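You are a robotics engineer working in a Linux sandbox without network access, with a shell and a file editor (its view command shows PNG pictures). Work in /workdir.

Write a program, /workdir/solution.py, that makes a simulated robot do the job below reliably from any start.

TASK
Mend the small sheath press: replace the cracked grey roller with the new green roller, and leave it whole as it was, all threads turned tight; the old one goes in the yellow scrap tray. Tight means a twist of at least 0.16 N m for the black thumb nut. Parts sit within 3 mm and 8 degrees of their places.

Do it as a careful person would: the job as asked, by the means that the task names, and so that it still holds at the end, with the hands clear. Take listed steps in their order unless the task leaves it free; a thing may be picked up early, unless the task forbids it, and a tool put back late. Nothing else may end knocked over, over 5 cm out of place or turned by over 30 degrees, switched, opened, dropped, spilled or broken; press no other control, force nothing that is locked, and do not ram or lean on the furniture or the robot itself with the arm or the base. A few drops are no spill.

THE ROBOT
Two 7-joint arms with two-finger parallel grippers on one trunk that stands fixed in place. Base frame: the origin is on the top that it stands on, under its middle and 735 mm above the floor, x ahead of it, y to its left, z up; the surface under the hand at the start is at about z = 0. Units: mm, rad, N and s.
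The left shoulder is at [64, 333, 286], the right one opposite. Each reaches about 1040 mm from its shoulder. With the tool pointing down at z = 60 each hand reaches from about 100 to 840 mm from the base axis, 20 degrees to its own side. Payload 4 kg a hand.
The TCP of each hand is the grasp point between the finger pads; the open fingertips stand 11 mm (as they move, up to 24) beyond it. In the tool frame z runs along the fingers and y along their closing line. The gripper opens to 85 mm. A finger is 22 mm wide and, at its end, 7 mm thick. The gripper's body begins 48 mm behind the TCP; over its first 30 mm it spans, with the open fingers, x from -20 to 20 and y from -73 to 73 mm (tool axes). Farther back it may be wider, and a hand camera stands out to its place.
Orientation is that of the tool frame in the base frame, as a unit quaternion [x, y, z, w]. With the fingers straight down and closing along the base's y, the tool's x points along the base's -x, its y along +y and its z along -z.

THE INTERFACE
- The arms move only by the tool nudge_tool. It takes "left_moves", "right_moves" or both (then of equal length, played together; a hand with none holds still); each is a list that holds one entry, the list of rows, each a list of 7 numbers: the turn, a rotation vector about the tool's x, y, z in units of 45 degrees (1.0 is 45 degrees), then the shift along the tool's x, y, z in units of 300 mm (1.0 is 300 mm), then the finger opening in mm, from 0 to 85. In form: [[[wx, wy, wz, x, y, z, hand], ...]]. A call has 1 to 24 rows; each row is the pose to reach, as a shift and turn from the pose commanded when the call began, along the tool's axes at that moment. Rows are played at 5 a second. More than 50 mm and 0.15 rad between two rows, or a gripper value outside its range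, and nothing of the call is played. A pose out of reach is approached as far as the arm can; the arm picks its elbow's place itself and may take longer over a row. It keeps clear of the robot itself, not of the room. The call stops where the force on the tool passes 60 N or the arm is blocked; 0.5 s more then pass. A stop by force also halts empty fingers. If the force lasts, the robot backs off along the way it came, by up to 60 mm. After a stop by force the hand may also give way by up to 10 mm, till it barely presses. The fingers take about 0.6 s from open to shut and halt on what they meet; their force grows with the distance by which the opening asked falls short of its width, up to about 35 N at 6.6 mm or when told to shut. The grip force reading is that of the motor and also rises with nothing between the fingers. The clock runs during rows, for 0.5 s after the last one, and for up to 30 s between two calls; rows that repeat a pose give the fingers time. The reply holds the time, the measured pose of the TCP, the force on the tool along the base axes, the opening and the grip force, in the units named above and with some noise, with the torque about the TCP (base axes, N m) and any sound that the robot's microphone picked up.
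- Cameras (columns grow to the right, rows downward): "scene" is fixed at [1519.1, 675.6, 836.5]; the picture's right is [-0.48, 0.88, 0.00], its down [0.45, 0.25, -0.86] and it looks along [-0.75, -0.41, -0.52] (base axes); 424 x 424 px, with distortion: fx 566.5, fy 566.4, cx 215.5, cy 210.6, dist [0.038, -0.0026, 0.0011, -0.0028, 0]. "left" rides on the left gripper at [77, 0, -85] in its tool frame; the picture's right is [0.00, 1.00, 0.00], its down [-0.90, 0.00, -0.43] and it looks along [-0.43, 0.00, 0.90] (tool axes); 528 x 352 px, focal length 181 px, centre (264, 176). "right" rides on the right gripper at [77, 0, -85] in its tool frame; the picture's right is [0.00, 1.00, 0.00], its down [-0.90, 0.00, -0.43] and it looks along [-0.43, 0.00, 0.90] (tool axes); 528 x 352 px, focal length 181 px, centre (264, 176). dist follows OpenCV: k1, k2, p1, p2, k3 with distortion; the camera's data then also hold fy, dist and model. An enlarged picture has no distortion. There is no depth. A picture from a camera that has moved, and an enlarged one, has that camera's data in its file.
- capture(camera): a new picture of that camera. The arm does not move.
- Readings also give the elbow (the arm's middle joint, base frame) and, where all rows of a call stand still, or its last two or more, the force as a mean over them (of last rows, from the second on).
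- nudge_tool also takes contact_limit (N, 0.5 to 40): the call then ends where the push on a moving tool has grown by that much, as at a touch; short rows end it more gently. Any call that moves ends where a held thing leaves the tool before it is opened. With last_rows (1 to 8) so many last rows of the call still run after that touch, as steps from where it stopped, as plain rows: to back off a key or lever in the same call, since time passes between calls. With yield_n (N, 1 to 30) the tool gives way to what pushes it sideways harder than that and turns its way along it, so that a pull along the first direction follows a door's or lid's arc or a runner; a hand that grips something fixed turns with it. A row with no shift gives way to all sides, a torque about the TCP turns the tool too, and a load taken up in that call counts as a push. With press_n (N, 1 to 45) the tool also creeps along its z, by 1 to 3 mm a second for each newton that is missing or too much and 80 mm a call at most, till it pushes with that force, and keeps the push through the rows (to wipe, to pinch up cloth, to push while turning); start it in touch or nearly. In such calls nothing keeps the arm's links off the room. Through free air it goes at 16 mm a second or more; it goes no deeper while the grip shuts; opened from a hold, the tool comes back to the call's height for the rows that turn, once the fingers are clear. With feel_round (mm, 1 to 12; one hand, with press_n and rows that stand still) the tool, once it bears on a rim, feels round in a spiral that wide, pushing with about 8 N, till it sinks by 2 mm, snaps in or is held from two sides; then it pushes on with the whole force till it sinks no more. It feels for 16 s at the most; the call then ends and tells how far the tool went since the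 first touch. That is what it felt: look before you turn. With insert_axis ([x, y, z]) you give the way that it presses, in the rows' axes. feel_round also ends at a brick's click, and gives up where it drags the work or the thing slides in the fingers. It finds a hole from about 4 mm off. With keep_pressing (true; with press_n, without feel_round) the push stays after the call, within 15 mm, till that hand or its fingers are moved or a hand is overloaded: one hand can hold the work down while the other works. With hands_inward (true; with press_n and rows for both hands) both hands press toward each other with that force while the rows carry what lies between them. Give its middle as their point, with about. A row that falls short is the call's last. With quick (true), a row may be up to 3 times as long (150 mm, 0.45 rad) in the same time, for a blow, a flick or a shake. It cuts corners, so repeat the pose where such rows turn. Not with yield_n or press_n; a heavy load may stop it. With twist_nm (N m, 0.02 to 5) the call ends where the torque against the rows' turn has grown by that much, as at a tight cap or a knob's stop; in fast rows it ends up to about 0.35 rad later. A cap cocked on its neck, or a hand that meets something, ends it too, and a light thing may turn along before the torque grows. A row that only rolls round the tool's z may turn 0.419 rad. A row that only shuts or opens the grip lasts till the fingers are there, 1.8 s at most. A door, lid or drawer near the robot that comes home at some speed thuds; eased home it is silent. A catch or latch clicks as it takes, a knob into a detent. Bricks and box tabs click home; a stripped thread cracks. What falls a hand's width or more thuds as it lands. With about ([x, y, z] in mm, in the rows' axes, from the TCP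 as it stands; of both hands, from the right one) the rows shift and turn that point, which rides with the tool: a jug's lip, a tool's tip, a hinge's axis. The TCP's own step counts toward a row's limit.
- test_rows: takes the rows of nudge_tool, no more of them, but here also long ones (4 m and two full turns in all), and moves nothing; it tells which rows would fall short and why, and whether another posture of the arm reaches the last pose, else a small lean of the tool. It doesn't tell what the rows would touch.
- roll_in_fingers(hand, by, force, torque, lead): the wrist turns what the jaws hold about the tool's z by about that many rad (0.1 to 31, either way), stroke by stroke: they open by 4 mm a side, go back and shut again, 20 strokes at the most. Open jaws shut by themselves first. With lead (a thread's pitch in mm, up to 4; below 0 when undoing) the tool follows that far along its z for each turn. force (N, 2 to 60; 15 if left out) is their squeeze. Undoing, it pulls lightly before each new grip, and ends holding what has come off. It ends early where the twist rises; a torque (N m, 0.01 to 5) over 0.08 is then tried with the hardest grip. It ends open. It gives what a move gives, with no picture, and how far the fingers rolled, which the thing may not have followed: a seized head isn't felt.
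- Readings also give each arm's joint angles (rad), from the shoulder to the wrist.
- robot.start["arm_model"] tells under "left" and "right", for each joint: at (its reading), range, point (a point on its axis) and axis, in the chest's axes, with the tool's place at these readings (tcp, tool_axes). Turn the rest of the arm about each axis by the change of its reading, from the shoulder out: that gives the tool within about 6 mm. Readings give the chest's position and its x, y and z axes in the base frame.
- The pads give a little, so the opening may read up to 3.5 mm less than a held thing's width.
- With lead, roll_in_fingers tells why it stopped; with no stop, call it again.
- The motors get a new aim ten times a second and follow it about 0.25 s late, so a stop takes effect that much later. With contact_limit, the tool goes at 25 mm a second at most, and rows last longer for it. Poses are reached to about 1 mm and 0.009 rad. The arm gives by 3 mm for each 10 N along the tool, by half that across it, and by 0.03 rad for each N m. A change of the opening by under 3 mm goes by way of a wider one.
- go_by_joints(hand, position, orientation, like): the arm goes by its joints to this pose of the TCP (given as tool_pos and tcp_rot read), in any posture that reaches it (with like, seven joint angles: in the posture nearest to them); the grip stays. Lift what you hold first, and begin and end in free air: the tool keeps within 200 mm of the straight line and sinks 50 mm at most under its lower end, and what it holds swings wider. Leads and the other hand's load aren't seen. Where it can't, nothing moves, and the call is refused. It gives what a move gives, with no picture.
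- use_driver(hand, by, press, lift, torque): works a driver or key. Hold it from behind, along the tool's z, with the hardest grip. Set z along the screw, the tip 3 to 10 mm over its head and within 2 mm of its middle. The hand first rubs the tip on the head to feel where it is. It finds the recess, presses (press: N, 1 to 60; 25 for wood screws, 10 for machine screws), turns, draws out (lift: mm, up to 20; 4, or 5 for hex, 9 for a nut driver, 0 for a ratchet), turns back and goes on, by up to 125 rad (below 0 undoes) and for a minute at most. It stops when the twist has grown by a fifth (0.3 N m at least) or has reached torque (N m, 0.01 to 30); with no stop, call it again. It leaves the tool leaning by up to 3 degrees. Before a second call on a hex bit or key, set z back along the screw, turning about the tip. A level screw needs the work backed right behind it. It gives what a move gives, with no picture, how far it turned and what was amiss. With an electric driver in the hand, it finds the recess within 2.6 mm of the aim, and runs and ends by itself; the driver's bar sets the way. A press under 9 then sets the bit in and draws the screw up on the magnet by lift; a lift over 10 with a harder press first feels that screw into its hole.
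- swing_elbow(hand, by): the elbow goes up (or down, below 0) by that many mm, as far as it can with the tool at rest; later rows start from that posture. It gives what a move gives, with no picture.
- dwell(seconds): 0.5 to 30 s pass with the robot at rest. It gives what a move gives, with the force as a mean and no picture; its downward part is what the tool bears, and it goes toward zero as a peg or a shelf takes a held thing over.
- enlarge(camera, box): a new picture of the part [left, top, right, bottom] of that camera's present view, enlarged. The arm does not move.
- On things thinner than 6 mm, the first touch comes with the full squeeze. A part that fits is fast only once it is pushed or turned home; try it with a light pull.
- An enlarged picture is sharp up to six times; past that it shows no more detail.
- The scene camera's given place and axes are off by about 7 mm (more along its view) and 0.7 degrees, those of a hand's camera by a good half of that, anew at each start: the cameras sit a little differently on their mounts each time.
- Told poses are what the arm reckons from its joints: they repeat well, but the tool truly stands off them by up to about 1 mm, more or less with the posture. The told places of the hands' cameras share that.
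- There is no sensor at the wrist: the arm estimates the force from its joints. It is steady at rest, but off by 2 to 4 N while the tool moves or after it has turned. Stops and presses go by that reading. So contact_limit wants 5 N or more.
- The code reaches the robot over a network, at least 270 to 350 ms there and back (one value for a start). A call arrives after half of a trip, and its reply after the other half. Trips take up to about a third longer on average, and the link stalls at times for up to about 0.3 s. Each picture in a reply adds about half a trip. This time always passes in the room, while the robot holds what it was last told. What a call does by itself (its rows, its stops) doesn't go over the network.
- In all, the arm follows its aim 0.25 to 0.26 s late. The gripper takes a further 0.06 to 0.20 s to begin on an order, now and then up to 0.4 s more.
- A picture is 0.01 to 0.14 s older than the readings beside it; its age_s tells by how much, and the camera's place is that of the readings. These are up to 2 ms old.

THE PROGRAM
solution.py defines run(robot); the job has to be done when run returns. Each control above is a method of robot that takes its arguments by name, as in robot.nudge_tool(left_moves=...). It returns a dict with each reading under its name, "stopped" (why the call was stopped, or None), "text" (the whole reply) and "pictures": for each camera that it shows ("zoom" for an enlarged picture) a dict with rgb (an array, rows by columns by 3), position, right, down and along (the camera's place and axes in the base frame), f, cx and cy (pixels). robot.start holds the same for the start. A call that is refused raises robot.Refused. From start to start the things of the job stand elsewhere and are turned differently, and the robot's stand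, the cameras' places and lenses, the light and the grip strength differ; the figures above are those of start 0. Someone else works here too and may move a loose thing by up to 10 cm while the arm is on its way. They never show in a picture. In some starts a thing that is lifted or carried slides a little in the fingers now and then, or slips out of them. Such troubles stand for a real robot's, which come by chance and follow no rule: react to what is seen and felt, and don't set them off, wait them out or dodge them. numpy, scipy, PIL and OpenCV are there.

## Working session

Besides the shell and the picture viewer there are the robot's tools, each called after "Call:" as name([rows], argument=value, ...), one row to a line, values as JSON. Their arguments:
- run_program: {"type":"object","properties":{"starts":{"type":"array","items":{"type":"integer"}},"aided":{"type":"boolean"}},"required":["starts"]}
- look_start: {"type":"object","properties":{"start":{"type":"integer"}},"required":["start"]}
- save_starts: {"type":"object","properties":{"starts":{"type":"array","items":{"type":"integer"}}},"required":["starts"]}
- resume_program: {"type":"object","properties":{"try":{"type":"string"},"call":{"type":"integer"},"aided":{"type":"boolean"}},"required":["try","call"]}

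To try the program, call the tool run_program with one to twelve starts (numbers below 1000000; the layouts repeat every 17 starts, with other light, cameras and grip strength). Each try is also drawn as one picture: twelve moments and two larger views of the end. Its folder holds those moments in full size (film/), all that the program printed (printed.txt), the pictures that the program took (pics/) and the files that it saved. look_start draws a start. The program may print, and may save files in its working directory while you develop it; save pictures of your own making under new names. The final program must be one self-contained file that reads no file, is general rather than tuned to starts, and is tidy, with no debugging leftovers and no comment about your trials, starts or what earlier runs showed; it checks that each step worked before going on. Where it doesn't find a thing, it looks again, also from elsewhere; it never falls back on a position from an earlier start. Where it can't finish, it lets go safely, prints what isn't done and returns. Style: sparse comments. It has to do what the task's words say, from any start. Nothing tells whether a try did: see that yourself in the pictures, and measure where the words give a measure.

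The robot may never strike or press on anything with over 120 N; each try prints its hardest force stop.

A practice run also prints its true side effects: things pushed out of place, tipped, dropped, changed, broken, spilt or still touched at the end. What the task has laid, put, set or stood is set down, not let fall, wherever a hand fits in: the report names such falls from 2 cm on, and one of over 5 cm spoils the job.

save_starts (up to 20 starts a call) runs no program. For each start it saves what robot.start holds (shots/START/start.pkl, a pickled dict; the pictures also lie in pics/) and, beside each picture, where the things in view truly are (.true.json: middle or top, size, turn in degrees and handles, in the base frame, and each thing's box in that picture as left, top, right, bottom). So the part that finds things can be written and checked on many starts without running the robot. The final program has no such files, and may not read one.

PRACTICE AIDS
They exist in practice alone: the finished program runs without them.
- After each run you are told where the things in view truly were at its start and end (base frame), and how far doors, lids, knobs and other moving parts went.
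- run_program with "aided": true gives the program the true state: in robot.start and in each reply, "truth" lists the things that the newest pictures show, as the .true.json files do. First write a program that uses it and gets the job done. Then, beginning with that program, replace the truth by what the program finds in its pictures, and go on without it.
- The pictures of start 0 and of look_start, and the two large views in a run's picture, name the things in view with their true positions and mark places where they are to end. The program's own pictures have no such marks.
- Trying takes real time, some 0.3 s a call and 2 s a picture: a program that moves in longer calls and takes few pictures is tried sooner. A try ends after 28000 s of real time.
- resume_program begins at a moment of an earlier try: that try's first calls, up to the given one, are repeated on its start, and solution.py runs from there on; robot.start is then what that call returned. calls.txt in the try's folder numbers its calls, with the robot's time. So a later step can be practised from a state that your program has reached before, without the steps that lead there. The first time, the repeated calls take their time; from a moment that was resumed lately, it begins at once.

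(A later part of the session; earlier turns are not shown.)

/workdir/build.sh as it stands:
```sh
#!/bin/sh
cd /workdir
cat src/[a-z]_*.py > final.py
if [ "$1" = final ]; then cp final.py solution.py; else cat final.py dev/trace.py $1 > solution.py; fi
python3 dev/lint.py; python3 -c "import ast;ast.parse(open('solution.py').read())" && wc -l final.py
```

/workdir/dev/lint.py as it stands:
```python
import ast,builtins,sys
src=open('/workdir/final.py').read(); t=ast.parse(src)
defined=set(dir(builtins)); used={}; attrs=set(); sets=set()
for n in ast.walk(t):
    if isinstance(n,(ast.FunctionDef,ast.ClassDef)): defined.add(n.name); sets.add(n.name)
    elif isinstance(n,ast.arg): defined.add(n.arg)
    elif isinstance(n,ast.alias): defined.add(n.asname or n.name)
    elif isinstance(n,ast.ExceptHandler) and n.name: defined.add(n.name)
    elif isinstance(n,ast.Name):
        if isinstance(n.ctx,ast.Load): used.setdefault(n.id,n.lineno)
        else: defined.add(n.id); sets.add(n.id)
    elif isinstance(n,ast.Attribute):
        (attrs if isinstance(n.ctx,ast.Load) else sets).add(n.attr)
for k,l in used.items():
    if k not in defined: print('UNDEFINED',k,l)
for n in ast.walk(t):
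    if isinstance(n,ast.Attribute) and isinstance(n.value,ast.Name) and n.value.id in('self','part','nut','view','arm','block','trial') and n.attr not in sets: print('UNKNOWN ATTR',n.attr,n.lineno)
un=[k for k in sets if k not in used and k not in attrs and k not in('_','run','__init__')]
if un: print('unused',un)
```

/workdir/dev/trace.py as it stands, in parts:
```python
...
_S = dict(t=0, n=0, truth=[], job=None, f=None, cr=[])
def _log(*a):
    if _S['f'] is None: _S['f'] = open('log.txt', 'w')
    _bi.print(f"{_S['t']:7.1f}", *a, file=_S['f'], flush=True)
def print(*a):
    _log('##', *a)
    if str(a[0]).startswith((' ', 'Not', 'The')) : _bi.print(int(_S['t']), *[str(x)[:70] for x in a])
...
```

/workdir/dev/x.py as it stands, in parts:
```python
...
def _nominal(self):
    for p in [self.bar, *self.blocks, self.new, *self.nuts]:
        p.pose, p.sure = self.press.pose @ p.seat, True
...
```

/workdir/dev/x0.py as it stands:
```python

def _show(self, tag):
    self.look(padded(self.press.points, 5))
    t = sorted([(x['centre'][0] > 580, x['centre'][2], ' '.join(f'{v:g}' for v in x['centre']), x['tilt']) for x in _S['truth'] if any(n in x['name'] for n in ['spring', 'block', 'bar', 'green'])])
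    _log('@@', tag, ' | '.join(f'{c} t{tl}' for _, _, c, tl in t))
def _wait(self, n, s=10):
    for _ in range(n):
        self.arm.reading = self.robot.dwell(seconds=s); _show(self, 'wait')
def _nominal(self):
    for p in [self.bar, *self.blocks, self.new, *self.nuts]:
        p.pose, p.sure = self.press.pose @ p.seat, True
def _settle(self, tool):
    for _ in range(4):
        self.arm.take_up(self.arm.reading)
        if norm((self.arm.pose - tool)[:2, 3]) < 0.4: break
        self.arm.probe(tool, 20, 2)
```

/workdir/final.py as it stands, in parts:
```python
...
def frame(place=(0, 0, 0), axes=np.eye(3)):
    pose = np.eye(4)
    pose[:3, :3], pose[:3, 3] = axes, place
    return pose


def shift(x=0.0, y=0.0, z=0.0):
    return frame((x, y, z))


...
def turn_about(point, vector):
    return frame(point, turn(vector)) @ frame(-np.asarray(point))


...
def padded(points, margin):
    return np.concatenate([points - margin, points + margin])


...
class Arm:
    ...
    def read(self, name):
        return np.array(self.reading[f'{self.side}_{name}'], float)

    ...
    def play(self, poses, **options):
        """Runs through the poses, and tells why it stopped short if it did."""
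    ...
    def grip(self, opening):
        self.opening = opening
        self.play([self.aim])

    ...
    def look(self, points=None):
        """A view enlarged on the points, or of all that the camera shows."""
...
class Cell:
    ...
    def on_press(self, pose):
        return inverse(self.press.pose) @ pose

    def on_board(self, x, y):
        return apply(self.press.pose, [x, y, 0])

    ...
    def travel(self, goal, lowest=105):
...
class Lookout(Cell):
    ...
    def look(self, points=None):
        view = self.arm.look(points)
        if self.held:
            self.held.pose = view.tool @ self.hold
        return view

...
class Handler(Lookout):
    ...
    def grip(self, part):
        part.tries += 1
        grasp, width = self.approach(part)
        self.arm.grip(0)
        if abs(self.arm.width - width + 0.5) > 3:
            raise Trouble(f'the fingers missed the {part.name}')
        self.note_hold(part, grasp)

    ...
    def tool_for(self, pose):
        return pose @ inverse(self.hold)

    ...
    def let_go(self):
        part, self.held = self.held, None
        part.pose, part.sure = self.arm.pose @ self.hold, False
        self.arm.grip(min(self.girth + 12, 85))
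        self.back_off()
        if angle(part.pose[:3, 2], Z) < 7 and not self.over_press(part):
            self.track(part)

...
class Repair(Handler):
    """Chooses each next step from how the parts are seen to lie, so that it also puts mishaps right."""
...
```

Call:
resume_program(try="022_start16", call=578, aided=true)

```text
start 16: the program ran to its end; ended at 1925 s after 84 calls; force stops 0; side effects: none; picture: runs/029_start16/film.png
truly, at the start (base frame, mm): green roller middle [909.0, 139.0, 32.0], turned 110.0 degrees; brass bearing block middle [658.0, 179.0, 139.0], turned 180.0 degrees; red rubber spring middle [658.0, 179.0, 154.0], turned -180.0 degrees; brass bearing block middle [502.0, 179.0, 138.0], turned -180.0 degrees; red rubber spring middle [502.0, 179.0, 153.0], turned -180.0 degrees; top bar middle [580.0, 179.0, 168.0], turned 180.0 degrees; black thumb nut middle [695.0, 179.0, 182.0], turned -180.0 degrees; black thumb nut middle [465.0, 179.0, 182.0], turned -180.0 degrees; cracked grey roller middle [580.0, 178.0, 108.0], turned 180.0 degrees; mangle scrap top [265.0, 169.0, 16.0], turned 180.0 degrees; sheath press leaflet middle [671.0, -117.0, 133.0], turned 170.0 degrees; small sheath press crank middle [567.0, 178.0, 66.0], turned to 12.6 degrees (shut 0.0, open 360.0); small sheath press middle [580.0, 191.0, 98.0], turned -180.0 degrees
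truly, at the end (base frame, mm): green roller middle [581.0, 179.0, 108.0], turned -180.0 degrees; brass bearing block middle [658.0, 178.0, 138.0], turned 180.0 degrees; red rubber spring middle [658.0, 177.0, 153.0], turned -162.0 degrees; brass bearing block middle [503.0, 178.0, 138.0], turned -180.0 degrees; red rubber spring middle [503.0, 177.0, 153.0], turned -156.0 degrees; top bar middle [581.0, 178.0, 168.0], turned 180.0 degrees; black thumb nut middle [695.0, 178.0, 182.0], turned 142.0 degrees; black thumb nut middle [465.0, 178.0, 182.0], turned 41.0 degrees; cracked grey roller middle [265.0, 162.0, 36.0], turned -90.0 degrees; mangle scrap top [265.0, 168.0, 16.0], turned 180.0 degrees; small sheath press crank middle [567.0, 180.0, 67.0], turned to 292.7 degrees (shut 0.0, open 360.0); small sheath press middle [580.0, 191.0, 98.0], turned 180.0 degrees; repair work board middle [565.0, 211.0, 17.0], turned -180.0 degrees; sheath press leaflet middle [671.0, -117.0, 133.0], turned 170.0 degrees
truly, parts that move: small sheath press crank turns from 0 (shut) to 360 (open) degrees: 12.6 at the start, 12.6 to 319.3 on the way, 292.7 at the end
1925 The press is mended.
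```

```bash
cd /workdir; W=170 ./lg 029_start16 | grep -a -v 'w 8[45]'; N=6 python3 dev/sp.py 029_start16
```

```text
 1779.5 @@ start 580 179 108 t5 | 503 177 138 t4 | 503 176 153 t4 | 580 178 168 t4 | 658 177 138 t4 | 658 176 153 t4
 1779.5 plan [0. 0. 0.] [22. 0. 20.8 0. 0. -0.] (np.int64(26), 16) 0.0
 1781.3 3 nudge 2 [601.2 177.8 248.8 0.2 -0.1 0.1] F [-0.3, 0.5, -0.3] w 42.0 
 1781.3 track 4 top bar 0.96 [573.5 177.6 168.9 -0.1 0. 0.1] true [580.0, 178.0, 168.0] -180.0 tilt 4 (0) err [-6.5 -0.4 0.9]
 1781.3 plan [0. 0. 0.] [22. 0. 20.8 0. 0. -0.] (np.int64(26), 16) 0.0
 1783.0 5 nudge 1 [595.7 178. 250.2 0.2 -0.2 0.1] F [0.1, 0.2, 0.0] w 42.0 
 1783.0 track 6 top bar 0.98 [573.5 177.6 169.2 -0.1 0.1 0.1] true [580.0, 178.0, 168.0] -180.0 tilt 4 (0) err [-6.5 -0.4 1.2]
 1784.7 7 nudge 1 [595.1 177.6 225.2 -0.3 0.2 -0.3] F [-1.2, -0.6, -1.3] w 42.0 
 1787.4 8 nudge 9 {'cl': 10} [594.8 177.5 189.4 -0.3 0.2 -0.2] F [0.1, -0.3, 1.6] w 42.0 
 1789.1 9 nudge 1 [595.4 178. 190.3 -0.2 -0.2 0.] F [0.9, -0.8, 0.9] w 26.1 
 1789.1 @@ gripped 580 179 108 t4 | 503 177 138 t4 | 503 175 153 t4 | 580 178 169 t1 | 658 177 138 t5 | 658 175 153 t5
 1791.1 11 nudge 3 [596.3 178.3 190.4 -0.4 0.7 -1.5] F [-12.6, 1.3, 7.8] w 26.1 
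 1791.1 @@ 2 580 179 108 t1 | 503 177 138 t5 | 502 175 153 t5 | 658 177 138 t5 | 658 175 153 t5 | 581 178 169 t1
 1793.1 13 nudge 3 [596.3 179.5 190.1 -0.3 0.8 -3.6] F [-8.9, -0.3, 4.1] w 26.1 
 1793.1 @@ 4 580 179 108 t11 | 503 177 138 t2 | 503 176 153 t2 | 658 177 138 t3 | 658 176 153 t3 | 581 179 169 t2
 1795.9 15 nudge 1 [596.3 179.9 190. -0.3 0.8 -3.6] F [0.9, -0.4, 1.6] w 38.3 
 1797.8 16 nudge 5 {'cl': 15} [601. 182. 214.7 -0.2 0.5 -4.] F [0.6, -0.5, -0.3] w 38.3 
 1798.8 17 nudge 1 [600.7 182.8 248.8 -0.2 -0.2 -3.9] F [0.3, 0.0, 0.2] w 38.3 
 1798.8 @@ released 580 179 108 t13 | 503 177 138 t4 | 503 176 153 t4 | 658 177 138 t4 | 659 176 153 t4 | 581 178 168 t4
 1809.8 survey 23 near block True [0.84, 0.73] [502.3 178.2 117.7 0.1 -0.3 3.] true [503.0, 177.0, 138.0] 180.0 tilt 4 (3) err [-0.8 0. 0.9] 1.1
 1825.0 survey 29 far block True [0.88] [657.6 178.4 118. -0.5 0.1 4.] true [658.0, 177.0, 138.0] 180.0 tilt 4 (4) err [-0.4 -0.1 1.1] 1.1
 1825.0 @@ later 580 179 108 t13 | 503 177 138 t4 | 503 176 153 t4 | 658 177 138 t4 | 659 176 153 t4 | 581 178 168 t4
 1825.0 plan [0. 0. 0.] [22. 0. 22.8 0. 0. -0.] (np.int64(26), 16) 0.0
 1830.2 31 nudge 12 [601.7 178.5 251.2 -0.1 0.2 0.2] F [0.6, -0.9, -0.5] w 41.5 
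 1830.2 track 32 top bar 0.97 [575.5 177.5 168.9 -0.1 0. 0.1] true [581.0, 178.0, 168.0] -180.0 tilt 4 (0) err [-5.5 -0.5 0.9]
 1831.9 33 nudge 1 [597.6 177.9 227.1 0.1 0.2 0.2] F [0.5, -0.1, -2.2] w 41.5 
 1834.6 34 nudge 9 {'cl': 10} [597.5 177.6 191.9 0.1 0.3 0.2] F [0.5, -1.5, 4.7] w 41.5 
 1836.1 35 nudge 1 [597.1 177.8 192.4 0.1 0. -0.] F [0.3, -0.1, 4.1] w 26.1 
 1836.1 @@ gripped 580 179 108 t14 | 503 177 138 t5 | 502 175 153 t5 | 658 177 138 t5 | 658 175 153 t5 | 581 178 169 t3
 1838.1 37 nudge 3 [597.5 176.6 192. 0. 0.3 2.2] F [-5.8, 0.2, 7.4] w 26.1 
 1838.1 @@ 2 580 179 108 t16 | 503 177 138 t5 | 503 175 153 t5 | 658 177 138 t5 | 659 175 153 t5 | 581 178 169 t4
 1840.1 39 nudge 3 [598. 176. 191.7 0. 0.9 3.9] F [-5.8, 2.5, 5.4] w 26.1 
 1840.1 @@ 4 580 179 108 t15 | 503 177 138 t5 | 503 175 153 t5 | 658 177 138 t5 | 659 176 153 t5 | 581 178 169 t5
 1842.3 41 nudge 1 [597.9 175.9 191.6 0. 0.8 4.] F [1.3, -0.6, 3.6] w 38.3 
 1844.1 42 nudge 5 {'cl': 15} [601.2 173.7 216.6 0. 0.1 4.] F [-2.1, -1.0, -1.0] w 38.3 
 1845.2 43 nudge 1 [601.1 173. 251.2 -0.1 0.1 4.] F [-1.8, 0.2, -1.9] w 38.3 
 1845.2 @@ released 580 179 108 t18 | 503 177 138 t5 | 503 175 153 t5 | 658 177 139 t5 | 658 175 153 t5 | 581 178 169 t4
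 1856.4 survey 49 near block True [0.83, 0.69] [502.2 178.6 118.3 -0.3 -0. 4.7] true [503.0, 177.0, 138.0] 180.0 tilt 5 (5) err [-0.8 -0.1 1.5] 1.5
 1872.0 survey 55 far block True [0.86, 0.61] [657.8 179. 118.5 -0.7 0.3 5.2] true [658.0, 177.0, 139.0] -180.0 tilt 5 (5) err [-0.1 0.1 0.7] 1.3
 1872.0 @@ later 580 179 108 t18 | 503 177 138 t5 | 503 175 153 t5 | 658 177 139 t5 | 658 175 153 t5 | 581 178 169 t4
 1872.0 plan [0. 0. 0.] [22. 0. 20.8 0. 0. -0.] (np.int64(26), 16) 0.0
 1877.5 57 nudge 12 [601.1 178.4 249.3 -0.2 0.1 0.1] F [-1.3, -1.0, -0.2] w 41.5 
 1877.5 track 58 top bar 0.97 [575.5 177.9 168.9 0.1 0. 0.1] true [581.0, 178.0, 169.0] -180.0 tilt 4 (0) err [-5.5 -0.1 -0.1]
 1879.5 59 nudge 1 [597.1 178.1 224.5 0. 0.1 0.1] F [-1.6, -0.6, -2.0] w 41.5 
 1882.2 60 nudge 9 {'cl': 10} [597.5 178. 189.7 0. 0.1 0.1] F [-1.6, 0.8, 0.5] w 41.5 
 1883.6 61 nudge 1 [597.2 178.2 189.8 -0.1 0.1 0.1] F [-2.2, 0.9, -0.5] w 26.1 
 1883.6 @@ gripped 580 179 108 t20 | 503 177 138 t5 | 502 175 153 t5 | 658 177 138 t4 | 659 175 153 t4 | 581 179 169 t3
 1885.6 63 nudge 3 [597.6 179.2 189.6 -0.2 0.6 -1.9] F [-9.5, 0.0, 5.6] w 26.1 
 1885.6 @@ 2 580 179 108 t24 | 503 179 139 t2 | 503 179 154 t2 | 658 179 139 t1 | 658 178 154 t1 | 581 178 169 t1
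 1887.6 65 nudge 3 [597.9 179.9 189.7 -0.4 0.2 -4.] F [-7.9, 0.6, 2.2] w 26.1 
 1887.6 @@ 4 503 178 139 t1 | 503 178 154 t1 | 581 178 108 t26 | 658 178 139 t2 | 658 178 154 t2 | 581 179 169 t3
 1890.2 67 nudge 1 [597.9 180. 189.7 -0.2 0.2 -3.7] F [-0.2, 0.4, 0.5] w 38.3 
 1892.1 68 nudge 5 {'cl': 15} [601. 181.9 214.6 -0.2 -0.1 -4.] F [0.7, 0.5, -0.6] w 38.3 
 1893.2 69 nudge 1 [601.1 183.1 249.9 -0.1 -0.2 -4.1] F [0.3, 1.5, 0.6] w 38.3 
 1893.2 @@ released 503 178 138 t2 | 503 177 153 t2 | 581 179 108 t29 | 658 178 138 t2 | 658 177 153 t2 | 581 178 168 t2
 1907.0 survey 76 near block True [0.84, 0.58] [502.3 178.7 118.2 0.4 -0.3 2.3] true [503.0, 178.0, 138.0] -180.0 tilt 2 (2) err [-0.8 -0.2 1.3] 1.1
 1922.0 survey 82 far block True [0.86, 0.85] [657.6 179. 117.7 -0.6 0.1 2.8] true [658.0, 178.0, 138.0] 180.0 tilt 2 (3) err [-0.4 -0.1 0.8] 0.9
 1922.0 @@ later 503 178 138 t2 | 503 177 153 t2 | 581 179 108 t29 | 658 178 138 t2 | 658 177 153 t2 | 581 178 168 t2
 1925.0 ## The press is mended.
 1925.0 cpu 9.181509863
029_start16 near block [ 0.45 -0.03 -0.19 -0.04 -0.17  2.8 ] spring [ 0.13 -2.06 -0.26] d 2.08 true [503.0, 176.0, 153.0] 4
029_start16 far  block [-0.07  0.26 -0.04 -0.52  0.16  3.74] spring [ 0.61 -1.85 -0.11] d 1.95 true [659.0, 176.0, 153.0] 4
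029_start16 near block [ 0.64 -0.04  0.1  -1.01 -0.08  3.58] spring [ 0.74 -2.27  0.04] d 2.38 true [503.0, 175.0, 153.0] 5
029_start16 far  block [-0.21  0.03  0.11 -0.4   0.43  3.49] spring [ 0.31 -2.06  0.07] d 2.09 true [658.0, 175.0, 153.0] 5
029_start16 near block [ 0.42  0.65  0.15  0.16 -0.17  2.42] spring [ 0.26 -0.17  0.15] d 0.34 true [503.0, 177.0, 153.0] 2
029_start16 far  block [-0.15  0.85 -0.24 -0.41  0.21  2.87] spring [ 0.07 -0.43 -0.25] d 0.5 true [658.0, 177.0, 153.0] 2
```

```bash
cd /workdir; cat > dev/x2.py <<'E'
def _brief(self, tag):
    self.look(padded(self.press.points, 5))
    T = _S['truth']
    f = lambda n: ' '.join(f"{x['centre'][1]-178.5:+.1f}/{x['tilt']}" for x in sorted([x for x in T if n in x['name']], key=lambda x: x['centre'][0]))
    _log('@@', f'{tag:10}', 'spr', f('spring'), ' blk', f('block'), ' bar', f('bar'), ' tool', self.on_press(self.arm.pose)[1:3, 3], self.arm.read('ft_force'))
    return np.sign(np.mean([x['centre'][1] - 178.5 for x in T if 'spring' in x['name']]) + 1e-3)
def _take(self, part):
    _nominal(self)
    self.track = lambda part: True
    self.grip(part); part.tries = 0
def _to(self, part, y, z, deg, pivot=0, n=3):
    self.arm.play([self.tool_for(self.press.pose @ part.seat @ shift(0, y, z) @ turn_about(pivot * Z, -np.radians(deg) * X))] * n)
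def _bad(self, s):
    _take(self, self.bar); _to(self, self.bar, 2.5 * s, -1.5, 4 * s); self.let_go()
def v1(self, s):
    _take(self, self.bar); _to(self, self.bar, 0, -2, 0); _to(self, self.bar, 4 * s, -2, 2 * s); _brief(self, ' held'); self.let_go()
def v2(self, s):
    _take(self, self.bar)
    for _ in range(2):
        _to(self, self.bar, -3 * s, 2, 0); _to(self, self.bar, -2 * s, -2.5, 0); _to(self, self.bar, 4 * s, -2.5, 0); _brief(self, ' held')
    self.let_go()
def v3(self, s):
    for block in self.blocks:
        _take(self, block); _to(self, block, 2 * s, 0, 1.5 * s); _brief(self, ' held'); self.let_go()
def _work(self):
    _nominal(self)
    self.travel(frame(self.on_board(0, 0) + 280 * Z, self.facing)); s = _brief(self, 'start')
    for k, v in enumerate(PLAN):
        if k: _bad(self, s); s = _brief(self, 'bad')
        v(self, -s); _brief(self, v.__name__)
        self.arm.reading = self.robot.dwell(seconds=25); s = _brief(self, 'LATER ' + v.__name__)
Repair.work = _work
E
(cat dev/resume.py dev/x0.py dev/x2.py; echo "PLAN=[v1,v2,v3]*3") > dev/x.py; ./build.sh dev/x.py
```

```text
1641 final.py
```

Call:
resume_program(try="022_start16", call=578, aided=true)

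```text
start 16: the program ran to its end; ended at 2329 s after 231 calls; force stops 0; side effects: none; picture: runs/030_start16/film.png
truly, at the start (base frame, mm): green roller middle [909.0, 139.0, 32.0], turned 110.0 degrees; brass bearing block middle [658.0, 179.0, 139.0], turned 180.0 degrees; red rubber spring middle [658.0, 179.0, 154.0], turned -180.0 degrees; brass bearing block middle [502.0, 179.0, 138.0], turned -180.0 degrees; red rubber spring middle [502.0, 179.0, 153.0], turned -180.0 degrees; top bar middle [580.0, 179.0, 168.0], turned 180.0 degrees; black thumb nut middle [695.0, 179.0, 182.0], turned -180.0 degrees; black thumb nut middle [465.0, 179.0, 182.0], turned -180.0 degrees; cracked grey roller middle [580.0, 178.0, 108.0], turned 180.0 degrees; mangle scrap top [265.0, 169.0, 16.0], turned 180.0 degrees; sheath press leaflet middle [671.0, -117.0, 133.0], turned 170.0 degrees; small sheath press crank middle [567.0, 178.0, 66.0], turned to 12.6 degrees (shut 0.0, open 360.0); small sheath press middle [580.0, 191.0, 98.0], turned -180.0 degrees
truly, at the end (base frame, mm): green roller middle [580.0, 178.0, 108.0], turned 180.0 degrees; brass bearing block middle [658.0, 179.0, 138.0], turned 180.0 degrees; red rubber spring middle [658.0, 179.0, 153.0], turned -161.0 degrees; brass bearing block middle [502.0, 179.0, 138.0], turned -180.0 degrees; red rubber spring middle [502.0, 179.0, 153.0], turned -159.0 degrees; top bar middle [580.0, 179.0, 168.0], turned 180.0 degrees; black thumb nut middle [695.0, 178.0, 182.0], turned 142.0 degrees; black thumb nut middle [465.0, 179.0, 182.0], turned 41.0 degrees; cracked grey roller middle [265.0, 162.0, 36.0], turned -90.0 degrees; mangle scrap top [265.0, 168.0, 16.0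], turned 180.0 degrees; small sheath press crank middle [567.0, 179.0, 66.0], turned to 341.6 degrees (shut 0.0, open 360.0); small sheath press middle [580.0, 191.0, 98.0], turned 180.0 degrees; repair work board middle [565.0, 211.0, 17.0], turned 180.0 degrees; sheath press leaflet middle [671.0, -117.0, 133.0], turned 170.0 degrees
truly, parts that move: small sheath press crank turns from 0 (shut) to 360 (open) degrees: 12.6 at the start, 12.6 to 356.2 on the way, 341.6 at the end
2328 The press is mended.
```

```bash
cd /workdir; grep -a '@@\|Trace\|Trouble' runs/030_start16/log.txt | cut -c1-150
```

```text
 1779.3 @@ start      spr -2.5/4 -2.5/4  blk -1.5/4 -1.5/4  bar -0.5/4  tool [ -0.5 279.3] [-0.1  0.9  0.7]
 1790.0 @@  held      spr +2.5/5 +1.5/4  blk +1.5/5 +1.5/4  bar +0.5/2  tool [  1.4 176.8] [-1.6 -3.9  2. ]
 1795.5 @@ v1         spr +2.5/4 +2.5/4  blk +1.5/4 +1.5/4  bar +0.5/4  tool [  5.7 235.8] [ 2.1  0.2 -1.6]
 1821.9 @@ LATER v1   spr +2.5/4 +2.5/4  blk +1.5/4 +1.5/4  bar +0.5/4  tool [  5.7 235.3] [ 1.8  1.1 -1.8]
 1835.3 @@ bad        spr +1.5/1 +1.5/1  blk +0.5/1 +0.5/1  bar -0.5/1  tool [  6.4 235.4] [-0.5  0.1  1.7]
 1847.5 @@  held      spr +3.5/4 +1.5/1  blk +1.5/4 +0.5/1  bar -0.5/0  tool [ -0.8 177.5] [1.5 2.  1. ]
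 1852.3 @@  held      spr -1.5/3 -1.5/1  blk -1.5/3 -0.5/1  bar -0.5/1  tool [ -1.  176.6] [0.2 1.9 2.7]
 1857.7 @@ v2         spr -2.5/4 -2.5/4  blk -1.5/4 -0.5/4  bar -0.5/4  tool [ -4.5 235.5] [ 0.4 -2.1  1.5]
 1884.1 @@ LATER v2   spr -2.5/4 -2.5/4  blk -1.5/4 -0.5/4  bar -0.5/4  tool [ -4.3 235. ] [-1.  -1.8  1.4]
 1897.5 @@ bad        spr -2.5/2 -2.5/2  blk -1.5/2 -1.5/2  bar -0.5/2  tool [ -6.6 235.9] [-3.9  0.1 -1.7]
 1906.1 @@  held      spr +0.5/1 -1.5/0  blk +0.5/1 -0.5/0  bar +0.5/1  tool [  1.4 142.9] [ 1.8 -3.  -0.4]
 1920.3 @@  held      spr -1.5/0 +0.5/1  blk -0.5/0 +0.5/1  bar +0.5/1  tool [  1.5 143.1] [-0.3 -4.   0.2]
 1925.0 @@ v3         spr -1.5/1 -0.5/1  blk -0.5/1 +0.5/1  bar -0.5/1  tool [  3.4 203.7] [ 1.3  1.1 -0.9]
 1951.3 @@ LATER v3   spr -1.5/1 -0.5/1  blk -0.5/1 +0.5/1  bar -0.5/1  tool [  3.5 203.7] [ 1.   0.2 -0.7]
 1965.5 @@ bad        spr -2.5/3 -2.5/3  blk -1.5/3 -1.5/3  bar -0.5/3  tool [ -6.8 236.2] [1. 1. 0.]
 1976.2 @@  held      spr +2.5/3 +1.5/3  blk +1.5/3 +1.5/3  bar +0.5/2  tool [  1.5 176.6] [-2.3 -3.5 10. ]
 1981.7 @@ v1         spr +2.5/4 +2.5/4  blk +0.5/4 +0.5/4  bar +0.5/4  tool [  5.4 235.8] [-0.8 -0.2 -0.1]
 2008.1 @@ LATER v1   spr +2.5/4 +2.5/4  blk +0.5/4 +0.5/4  bar +0.5/4  tool [  5.5 235.3] [-2.1 -1.5  0.3]
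 2022.0 @@ bad        spr +3.5/4 +3.5/4  blk +1.5/4 +1.5/5  bar -0.5/4  tool [  6.2 235.8] [ 0.8  0.3 -2.2]
 2033.7 @@  held      spr +0.5/0 -0.5/0  blk -0.5/0 -0.5/1  bar -0.5/1  tool [ -0.7 177.6] [-2.2  2.1  6.3]
 2038.6 @@  held      spr -0.5/1 -1.5/2  blk -0.5/1 -1.5/2  bar -0.5/1  tool [ -0.8 177.7] [-1.9  1.8  5.8]
 2043.7 @@ v2         spr -0.5/0 -0.5/0  blk -0.5/0 -0.5/0  bar -0.5/0  tool [ -4.2 234.8] [ 1.1 -2.4 -1. ]
 2070.2 @@ LATER v2   spr -0.5/0 -0.5/0  blk -0.5/0 -0.5/0  bar -0.5/0  tool [ -4.4 235. ] [ 0.4 -2.  -0.7]
 2084.7 @@ bad        spr -0.5/2 -2.5/2  blk -0.5/2 -1.5/2  bar -0.5/2  tool [ -6.8 235.4] [ 1.  -0.3  0.5]
 2094.0 @@  held      spr +1.5/2 +0.5/2  blk +1.5/2 +0.5/2  bar +0.5/2  tool [  1.4 143. ] [ 1.7 -1.8  2. ]
 2107.8 @@  held      spr +1.5/1 +1.5/1  blk +0.5/1 +0.5/1  bar +0.5/1  tool [  1.6 143. ] [ 0.9 -1.7  1.9]
 2113.1 @@ v3         spr +2.5/2 +1.5/2  blk +1.5/2 +0.5/2  bar +0.5/2  tool [  2.9 203.2] [-0.6 -2.4 -0.9]
 2139.4 @@ LATER v3   spr +2.5/2 +1.5/2  blk +1.5/2 +0.5/2  bar +0.5/2  tool [  2.9 203.5] [ 0.1 -2.8 -1. ]
 2153.5 @@ bad        spr +1.5/1 +1.5/2  blk +0.5/1 +0.5/2  bar +0.5/1  tool [  6.1 235.5] [-0.2  2.9  0.3]
 2163.8 @@  held      spr +3.5/5 +2.5/3  blk +1.5/5 +1.5/3  bar -0.5/1  tool [ -1.4 177.6] [-0.7  1.1  3.8]
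 2169.4 @@ v1         spr +1.5/1 +1.5/1  blk +0.5/1 +0.5/1  bar -0.5/1  tool [ -6.6 235. ] [ 0.   0.9 -1.3]
 2195.9 @@ LATER v1   spr +1.5/1 +1.5/1  blk +0.5/1 +0.5/1  bar -0.5/1  tool [ -6.6 234.7] [ 0.1  0.2 -1.2]
 2209.3 @@ bad        spr +0.5/1 +0.5/1  blk +0.5/1 +0.5/1  bar -0.5/1  tool [  6.  235.3] [-1.3  0.5 -0.4]
 2221.0 @@  held      spr -3.5/5 -1.5/2  blk -1.5/5 -1.5/2  bar -0.5/1  tool [ -0.9 177.3] [1.3 3.1 5.9]
 2225.8 @@  held      spr -2.5/3 -2.5/2  blk -1.5/3 -0.5/2  bar -0.5/1  tool [ -0.7 176.1] [-0.3  3.1  2.3]
 2231.0 @@ v2         spr -3.5/4 -3.5/4  blk -1.5/4 -1.5/5  bar -0.5/4  tool [ -4.2 234.8] [ 0.6 -2.6 -0.3]
 2257.4 @@ LATER v2   spr -3.5/4 -3.5/4  blk -1.5/4 -1.5/5  bar -0.5/4  tool [ -4.1 234.6] [ 0.1 -2.3  0.1]
 2271.2 @@ bad        spr -3.5/4 -3.5/4  blk -1.5/4 -1.5/4  bar +0.5/4  tool [ -7.1 235.3] [-3.5 -0.6 -3.2]
 2281.7 @@  held      spr -0.5/1 -1.5/1  blk +0.5/1 -0.5/1  bar +0.5/1  tool [  1.  143.6] [ 1.3 -2.8 -0.1]
 2295.5 @@  held      spr +0.5/1 +0.5/1  blk +0.5/1 +0.5/2  bar +0.5/0  tool [  1.4 143.9] [ 1.1 -0.8  1.4]
 2300.4 @@ v3         spr +0.5/1 +0.5/1  blk +0.5/1 +0.5/1  bar +0.5/1  tool [  3.6 203. ] [ 0.  -0.1  0.4]
 2326.8 @@ LATER v3   spr +0.5/1 +0.5/1  blk +0.5/1 +0.5/1  bar +0.5/1  tool [  3.6 203.2] [-0.2 -1.2  1. ]
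```

```bash
cd /workdir; python3 - <<'E'
import glob,re,collections
C=collections.defaultdict(list)
for f in sorted(glob.glob('runs/022_*/log.txt')):
    cur=None;n=0
    for l in open(f,errors='ignore'):
        if '##' in l:
            if cur and n: C[cur].append(n)
            cur=l.split('##')[1].strip();n=0
        elif ' seat ' in l: n+=1
for k,v in C.items(): print(k,v)
E
grep -a -h 'hold.*top bar' runs/022_*/log.txt | sed 's/.*err//' | tr -d '[]' | awk '{printf "%s ", $1}'; echo; grep -a '##' runs/022_start10/log.txt | sed -n 1,60p | grep -a -n -i -B2 -A6 'slip'
```

```text
fitting the green roller [1, 1, 1, 1, 1, 1, 3, 1, 1, 3]
fitting the near block [1, 1, 1, 1, 1, 1, 1, 1, 1, 1]
fitting the far block [1, 1, 1, 1, 1, 1, 1, 1, 1, 1]
fitting the top bar [1, 1, 1, 1, 1, 1, 5, 1, 1, 2, 1]
fitting the near nut [1, 1, 1, 1, 1, 1, 1, 1, 1, 1]
fitting the far nut [1, 1, 1, 1, 1, 1, 1, 1, 1, 1]
0.6 0.2 0.5 0.5 0.1 -0.5 -1.6 -0.8 -1.2 0.1 0.2 0.3 -0.6 -0.4 -0.6 0.1 -0.1 -0.1 0.2 -0. 0.4 0.2 -0.1 -0.2 -0.3 -0.6 -0.1 0.7 -0.5 -3.3 -3.5 -2.5 -3.2 -0. -0.7 0.4 0.2 0.2 0.5 1.3 1. 0.6 0.6 0.9 0.3 -0.2 0. 0. 0.9 -0. 
14-  784.1 ## looking for the far block
15-  789.7 ## fitting the top bar
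16:  817.2 ##   the top bar has slipped out
17-  818.6 ## looking for the top bar
18-  830.3 ## fitting the top bar
19-  870.2 ## looking for the top bar
20-  875.8 ## looking for the near block
21-  898.7 ## looking for the far block
22-  913.6 ## straightening the near block
```

```bash
cd /workdir; wc -l src/*; cat src/i_job.py
```

```text
   83 src/a_head.py
  140 src/b_shapes.py
  203 src/c_models.py
  238 src/d_vision.py
  140 src/e_arm.py
   96 src/f_cell.py
  216 src/g_sight.py
  244 src/h_handle.py
  281 src/i_job.py
 1641 total


TIGHT = 0.3
AIMS = ((0, 0), (1.2, 0), (-1.2, 0), (0, 1.2), (0, -1.2))
MOST_STEPS, MOST_TROUBLES = 250, 30


class Repair(Handler):
    """Chooses each next step from how the parts are seen to lie, so that it also puts mishaps right."""

    def __init__(self, robot):
        super().__init__(robot)
        self.nuts = [Nut('near nut', shift(-STUD_X, 0, 170.3), (-185, 150)), Nut('far nut', shift(STUD_X, 0, 170.3), (-140, 150))]
        self.bar = Bar('top bar', shift(z=157), (115, 155))
        self.blocks = [Block('near', shift(-SLOT_X, 0, 105.8), (-95, 150)), Block('far', shift(SLOT_X, 0, 105.8), (-50, 150))]
        self.old, self.new = Roller('grey', shift(z=96), (225, 20)), Roller('green', shift(z=96), (225, 20), BOARD_LOOKS[0])
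        self.tray = Tray('scrap tray', hint=BOARD_LOOKS[3])
        self.laid_in_tray = self.inspected = False

    @property
    def loose_springs(self):
        return [block.spring for block in self.blocks if block.shapes is Block.bare]

    @property
    def parts(self):
        return [*self.nuts, self.bar, *self.blocks, *self.loose_springs, self.new, self.tray, self.old]

    def off_seat(self, part):
        return inverse(part.seat) @ self.on_press(part.pose)

    def height_off_seat(self, part):
        return self.off_seat(part)[2, 3]

    def seated(self, part):
        if part.pose is None or isinstance(part, Spring) or isinstance(part, Nut) and not part.threaded:
            return False
        pose = self.off_seat(part)
        lean = 0 if isinstance(part, Roller) else angle(pose[:3, 2], Z)
        skew = 0 if isinstance(part, Nut) else min(angle(pose[:3, 0], X), angle(pose[:3, 0], -X))
        highest = 10 if isinstance(part, Nut) and not part.tight else 2
        return norm(pose[:2, 3]) < 3 and -2.5 < pose[2, 3] < highest and skew < 6.5 and lean < 11

    def leans_in_slot(self, part):
        return isinstance(part, Block) and part.tries < 4 and norm(self.off_seat(part)[:3, 3]) < 6

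    def scrapped(self):
        if self.old.pose is None or self.tray.pose is None or self.held is self.old:
            return False
        inside = (abs(apply(inverse(self.tray.pose), self.old.points)).max(0) < (95, 110, 50)).all()
        return inside and (self.laid_in_tray or self.old.tries > 3)

    def next_step(self):
        """The name, action and part of the next step, or None if the job is done."""
        for part in self.parts:
            if not part.sure:
                return 'looking for', self.seek, part
        layers = [[self.new], self.blocks, self.loose_springs, [self.bar], self.nuts]
        for level, layer in enumerate(layers):
            wanted = [part for part in layer if not self.seated(part)]
            covering = [part for upper in layers[:level:-1] for part in upper if self.over_press(part)]
            if wanted and self.leans_in_slot(wanted[0]):
                return 'straightening', self.straighten, wanted[0]
            if wanted and covering:
                return 'taking off', self.take_off, covering[0]
            if wanted and self.scrapped():
                return 'fitting', self.mount, max(wanted, key=self.over_press)
            if not self.scrapped():
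                return 'scrapping', self.scrap, self.old
        for nut in self.nuts:
            if self.height_off_seat(nut) > 3:
                return 'running down', self.run_down, nut
        for nut in self.nuts:
            if not nut.tight:
                return 'tightening', self.tighten, nut
        return None

    def grip(self, part):
        if isinstance(part, Nut) and part.threaded:
            self.unscrew(part)
        else:
            super().grip(part)

    def take_off(self, part):
        self.pick(part)
        self.park()

    def over_nut(self, nut):
        """Centres the open fingers on the nut at their present height."""
        self.arm.opening = 44
        self.arm.move(frame(nut.place * [1, 1, 0] + self.arm.pose[2, 3] * Z, self.facing), 10)

    def unscrew(self, nut):
        self.approach(nut)
        nut.tight = False
        for _ in range(4):
            if 'come off' in self.arm.roll(by=-31, lead=-nut.pitch, force=30):
                nut.threaded = False
                return self.note_hold(nut, nut.grasp())
            self.over_nut(nut)
        raise Trouble(f'the {nut.name} does not come off')

    def scrap(self, roller):
        self.laid_in_tray = False
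        self.pick(roller)
        for _ in range(4):
            before, pose = self.tray.place, self.place_in_tray()
            if pose is None:
                return self.park()
            self.travel(raised(self.tool_for(pose), 110))
            if not self.track(self.tray):
                self.seek(self.tray)
            if norm(self.tray.place - before) < 6:
                self.set_down(pose)
                self.laid_in_tray = True
                return
        raise Trouble('the scrap tray does not stay in its place')

    def place_in_tray(self):
        choices = list(itertools.product(range(0, 360, 90), range(-60, 61, 15), range(-40, 41, 10)))
        poses = np.array([self.tray.pose @ spin(Z, yaw) @ shift(0, aside, self.tray.floor) @ self.old.rests[0] @ spin(X, roll)
                          for yaw, aside, roll in choices])
        costs = self.awkward(self.tool_for(poses)) + [abs(aside) / 30 + (yaw % 180 == 0) for yaw, aside, _ in choices]
        for pose in poses[np.argsort(costs)[:np.isfinite(costs).sum()]]:
            tool = self.tool_for(pose)
            if self.arm.reaches(raised(tool, 110)) and self.fits(self.old.at(pose), tool, self.girth, 12, 6):
                return pose
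        return None

    def mount(self, part):
        if isinstance(part, Spring):
            block = next(block for block in self.blocks if block.spring is part)
            part.seat = self.on_press(block.pose) @ block.spring_seat
        self.pick(part)
        for aim in AIMS:
            way = self.tools_in(part, self.press.pose)
            if not (part.suits_fitting(inverse(self.hold)) and self.fits(part.at(way[-1] @ self.hold), raised(way[-1], 2), self.girth, 12)):
                return self.park()
            if self.insert(part, way[0], aim):
                for block in self.blocks:
                    block.sure &= part not in (self.bar, block.spring)
                return self.let_go()
            self.lift()
        raise Trouble(f'the {part.name} does not go in')

    def straighten(self, block):
        """Tips a block back onto its seat when its foot has ridden up on the roller's shoulder."""
        self.grip(block)
        self.bar.sure = not self.over_press(self.bar)
        for nut in self.nuts:
            nut.tight = False
        for tool in self.tools_in(block, self.press.pose)[-2:]:
            self.arm.probe(tool, 20, 2)
        self.let_go()
        self.seek(block)
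        if self.seated(block):
            block.tries = 0

    def tools_in(self, part, press):
        """The tool's poses on the held part's way into its seat."""
        way = press @ part.seat @ np.array([pose for pose, _ in part.way_in()])
        return min((self.tool_for(way @ twin) for twin in Part.twins(part)), key=lambda tools: self.awkward(tools[-1]))

    def insert(self, part, start, aim):
        self.travel(raised(start, 12))
        self.insist_on_hold()
        press = self.sight_press(part.seat[0, 3] or self.on_press(self.arm.pose)[0, 0])
        way = self.tools_in(part, press @ shift(*aim))
        self.arm.home_in(way[0])
        self.check_grip()
        if any(self.lower(tool) > stuck for tool, (_, stuck) in zip(way[1:], part.way_in()[1:])):
            return False
        if isinstance(part, Nut):
            part.threaded = self.start_thread()
            return part.threaded
        return True

    def start_thread(self):
        """Turns the held nut on, lightly pressed, and tells whether the thread then holds it against a light pull."""
        arm = self.arm
        centre = apply(arm.aim, self.hold[:3, 3])
        pressed = raised(arm.aim, arm.pose[2, 3] - 2.5 - arm.aim[2, 3])
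        arm.play([turn_about(centre, -np.radians(turned) * Z) @ pressed for turned in np.arange(0, 113, 7.5)])
        level = arm.pose[2, 3]
        rest = raised(arm.aim, level - arm.aim[2, 3])
        arm.play([rest, raised(rest, 2), raised(rest, 4)])
        self.check_grip()
        caught = arm.pose[2, 3] - level < 2
        if caught:
            arm.play([rest])
        return caught

    def screw(self, nut, by, **settings):
        """Turns the nut on, and gives the reason why the turning ended early, if it did."""
        self.approach(nut)
        start, stop = self.arm.pose[2, 3], ''
        calls = int(by // 16.5) + 1
        for _ in range(calls):
            stop = stop or self.arm.roll(by=by / calls, lead=nut.pitch, **settings)
            self.over_nut(nut)
        nut.pose = raised(nut.pose, max(self.arm.pose[2, 3] - start, -self.height_off_seat(nut)))
        nut.sure = False
        self.back_off()
        return stop

    def run_down(self, nut):
        height = self.height_off_seat(nut)
        self.screw(nut, 2 * np.pi * (height - 1) / nut.pitch)
        self.seek(nut)
        if self.height_off_seat(nut) > max(height - 1.5, 3):
            self.pick(nut)
            raise Trouble(f'the {nut.name} does not run down')
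        for block in self.blocks:
            block.sure = False

    def tighten(self, nut):
        nut.tight = 'torque asked for' in self.screw(nut, 32, torque=TIGHT)
        if not nut.tight:
            raise Trouble(f'the {nut.name} does not get tight')

    def work(self):
        troubles = upsets = 0
        for _ in range(MOST_STEPS):
            part = self.held
            try:
                if upsets:
                    self.recover(upsets)
                    upsets = 0
                step = self.next_step()
                if step is None and self.inspected:
                    return
                if step is None:
                    self.inspect()
                    continue
                name, action, part = step
                print(f'{name} the {part.name}')
                self.inspected &= action == self.seek
                action(part)
            except (Trouble, self.robot.Refused) as trouble:
                print(' ', trouble)
                troubles, upsets = troubles + 1, upsets + 1
                if part:
                    part.sure = False
                if troubles == MOST_TROUBLES:
                    return

    def inspect(self):
        """Has every part looked at anew."""
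        self.inspected = True
        for part in self.parts:
            part.sure = False

    def finish(self):
        """Leaves the hand empty and clear."""
        for last_resort in (False, True):
            try:
                if last_resort and self.held:
                    self.lower(raised(self.arm.aim, -300))
                    self.let_go()
                return self.recover(1)
            except (Trouble, self.robot.Refused) as trouble:
                print(' ', trouble)

    def undone(self):
        wanted = (self.new, *self.blocks, *self.loose_springs, self.bar, *self.nuts)
        return ([f'the {part.name} is not in its place' for part in wanted if not self.seated(part)]
                + [f'the {nut.name} is not tight' for nut in self.nuts if not nut.tight]
                + ['the grey roller is not in the tray'] * (not self.scrapped()))

    def run(self):
        try:
            self.get_ready([*self.nuts, self.bar, *self.blocks, self.old])
        except (Trouble, self.robot.Refused) as trouble:
            print(f'Nothing is done: {trouble}')
            return
        self.work()
        self.finish()
        print('Not done: ' + '; '.join(self.undone()) if self.undone() else 'The press is mended.')


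def run(robot):
    Repair(robot).run()
```

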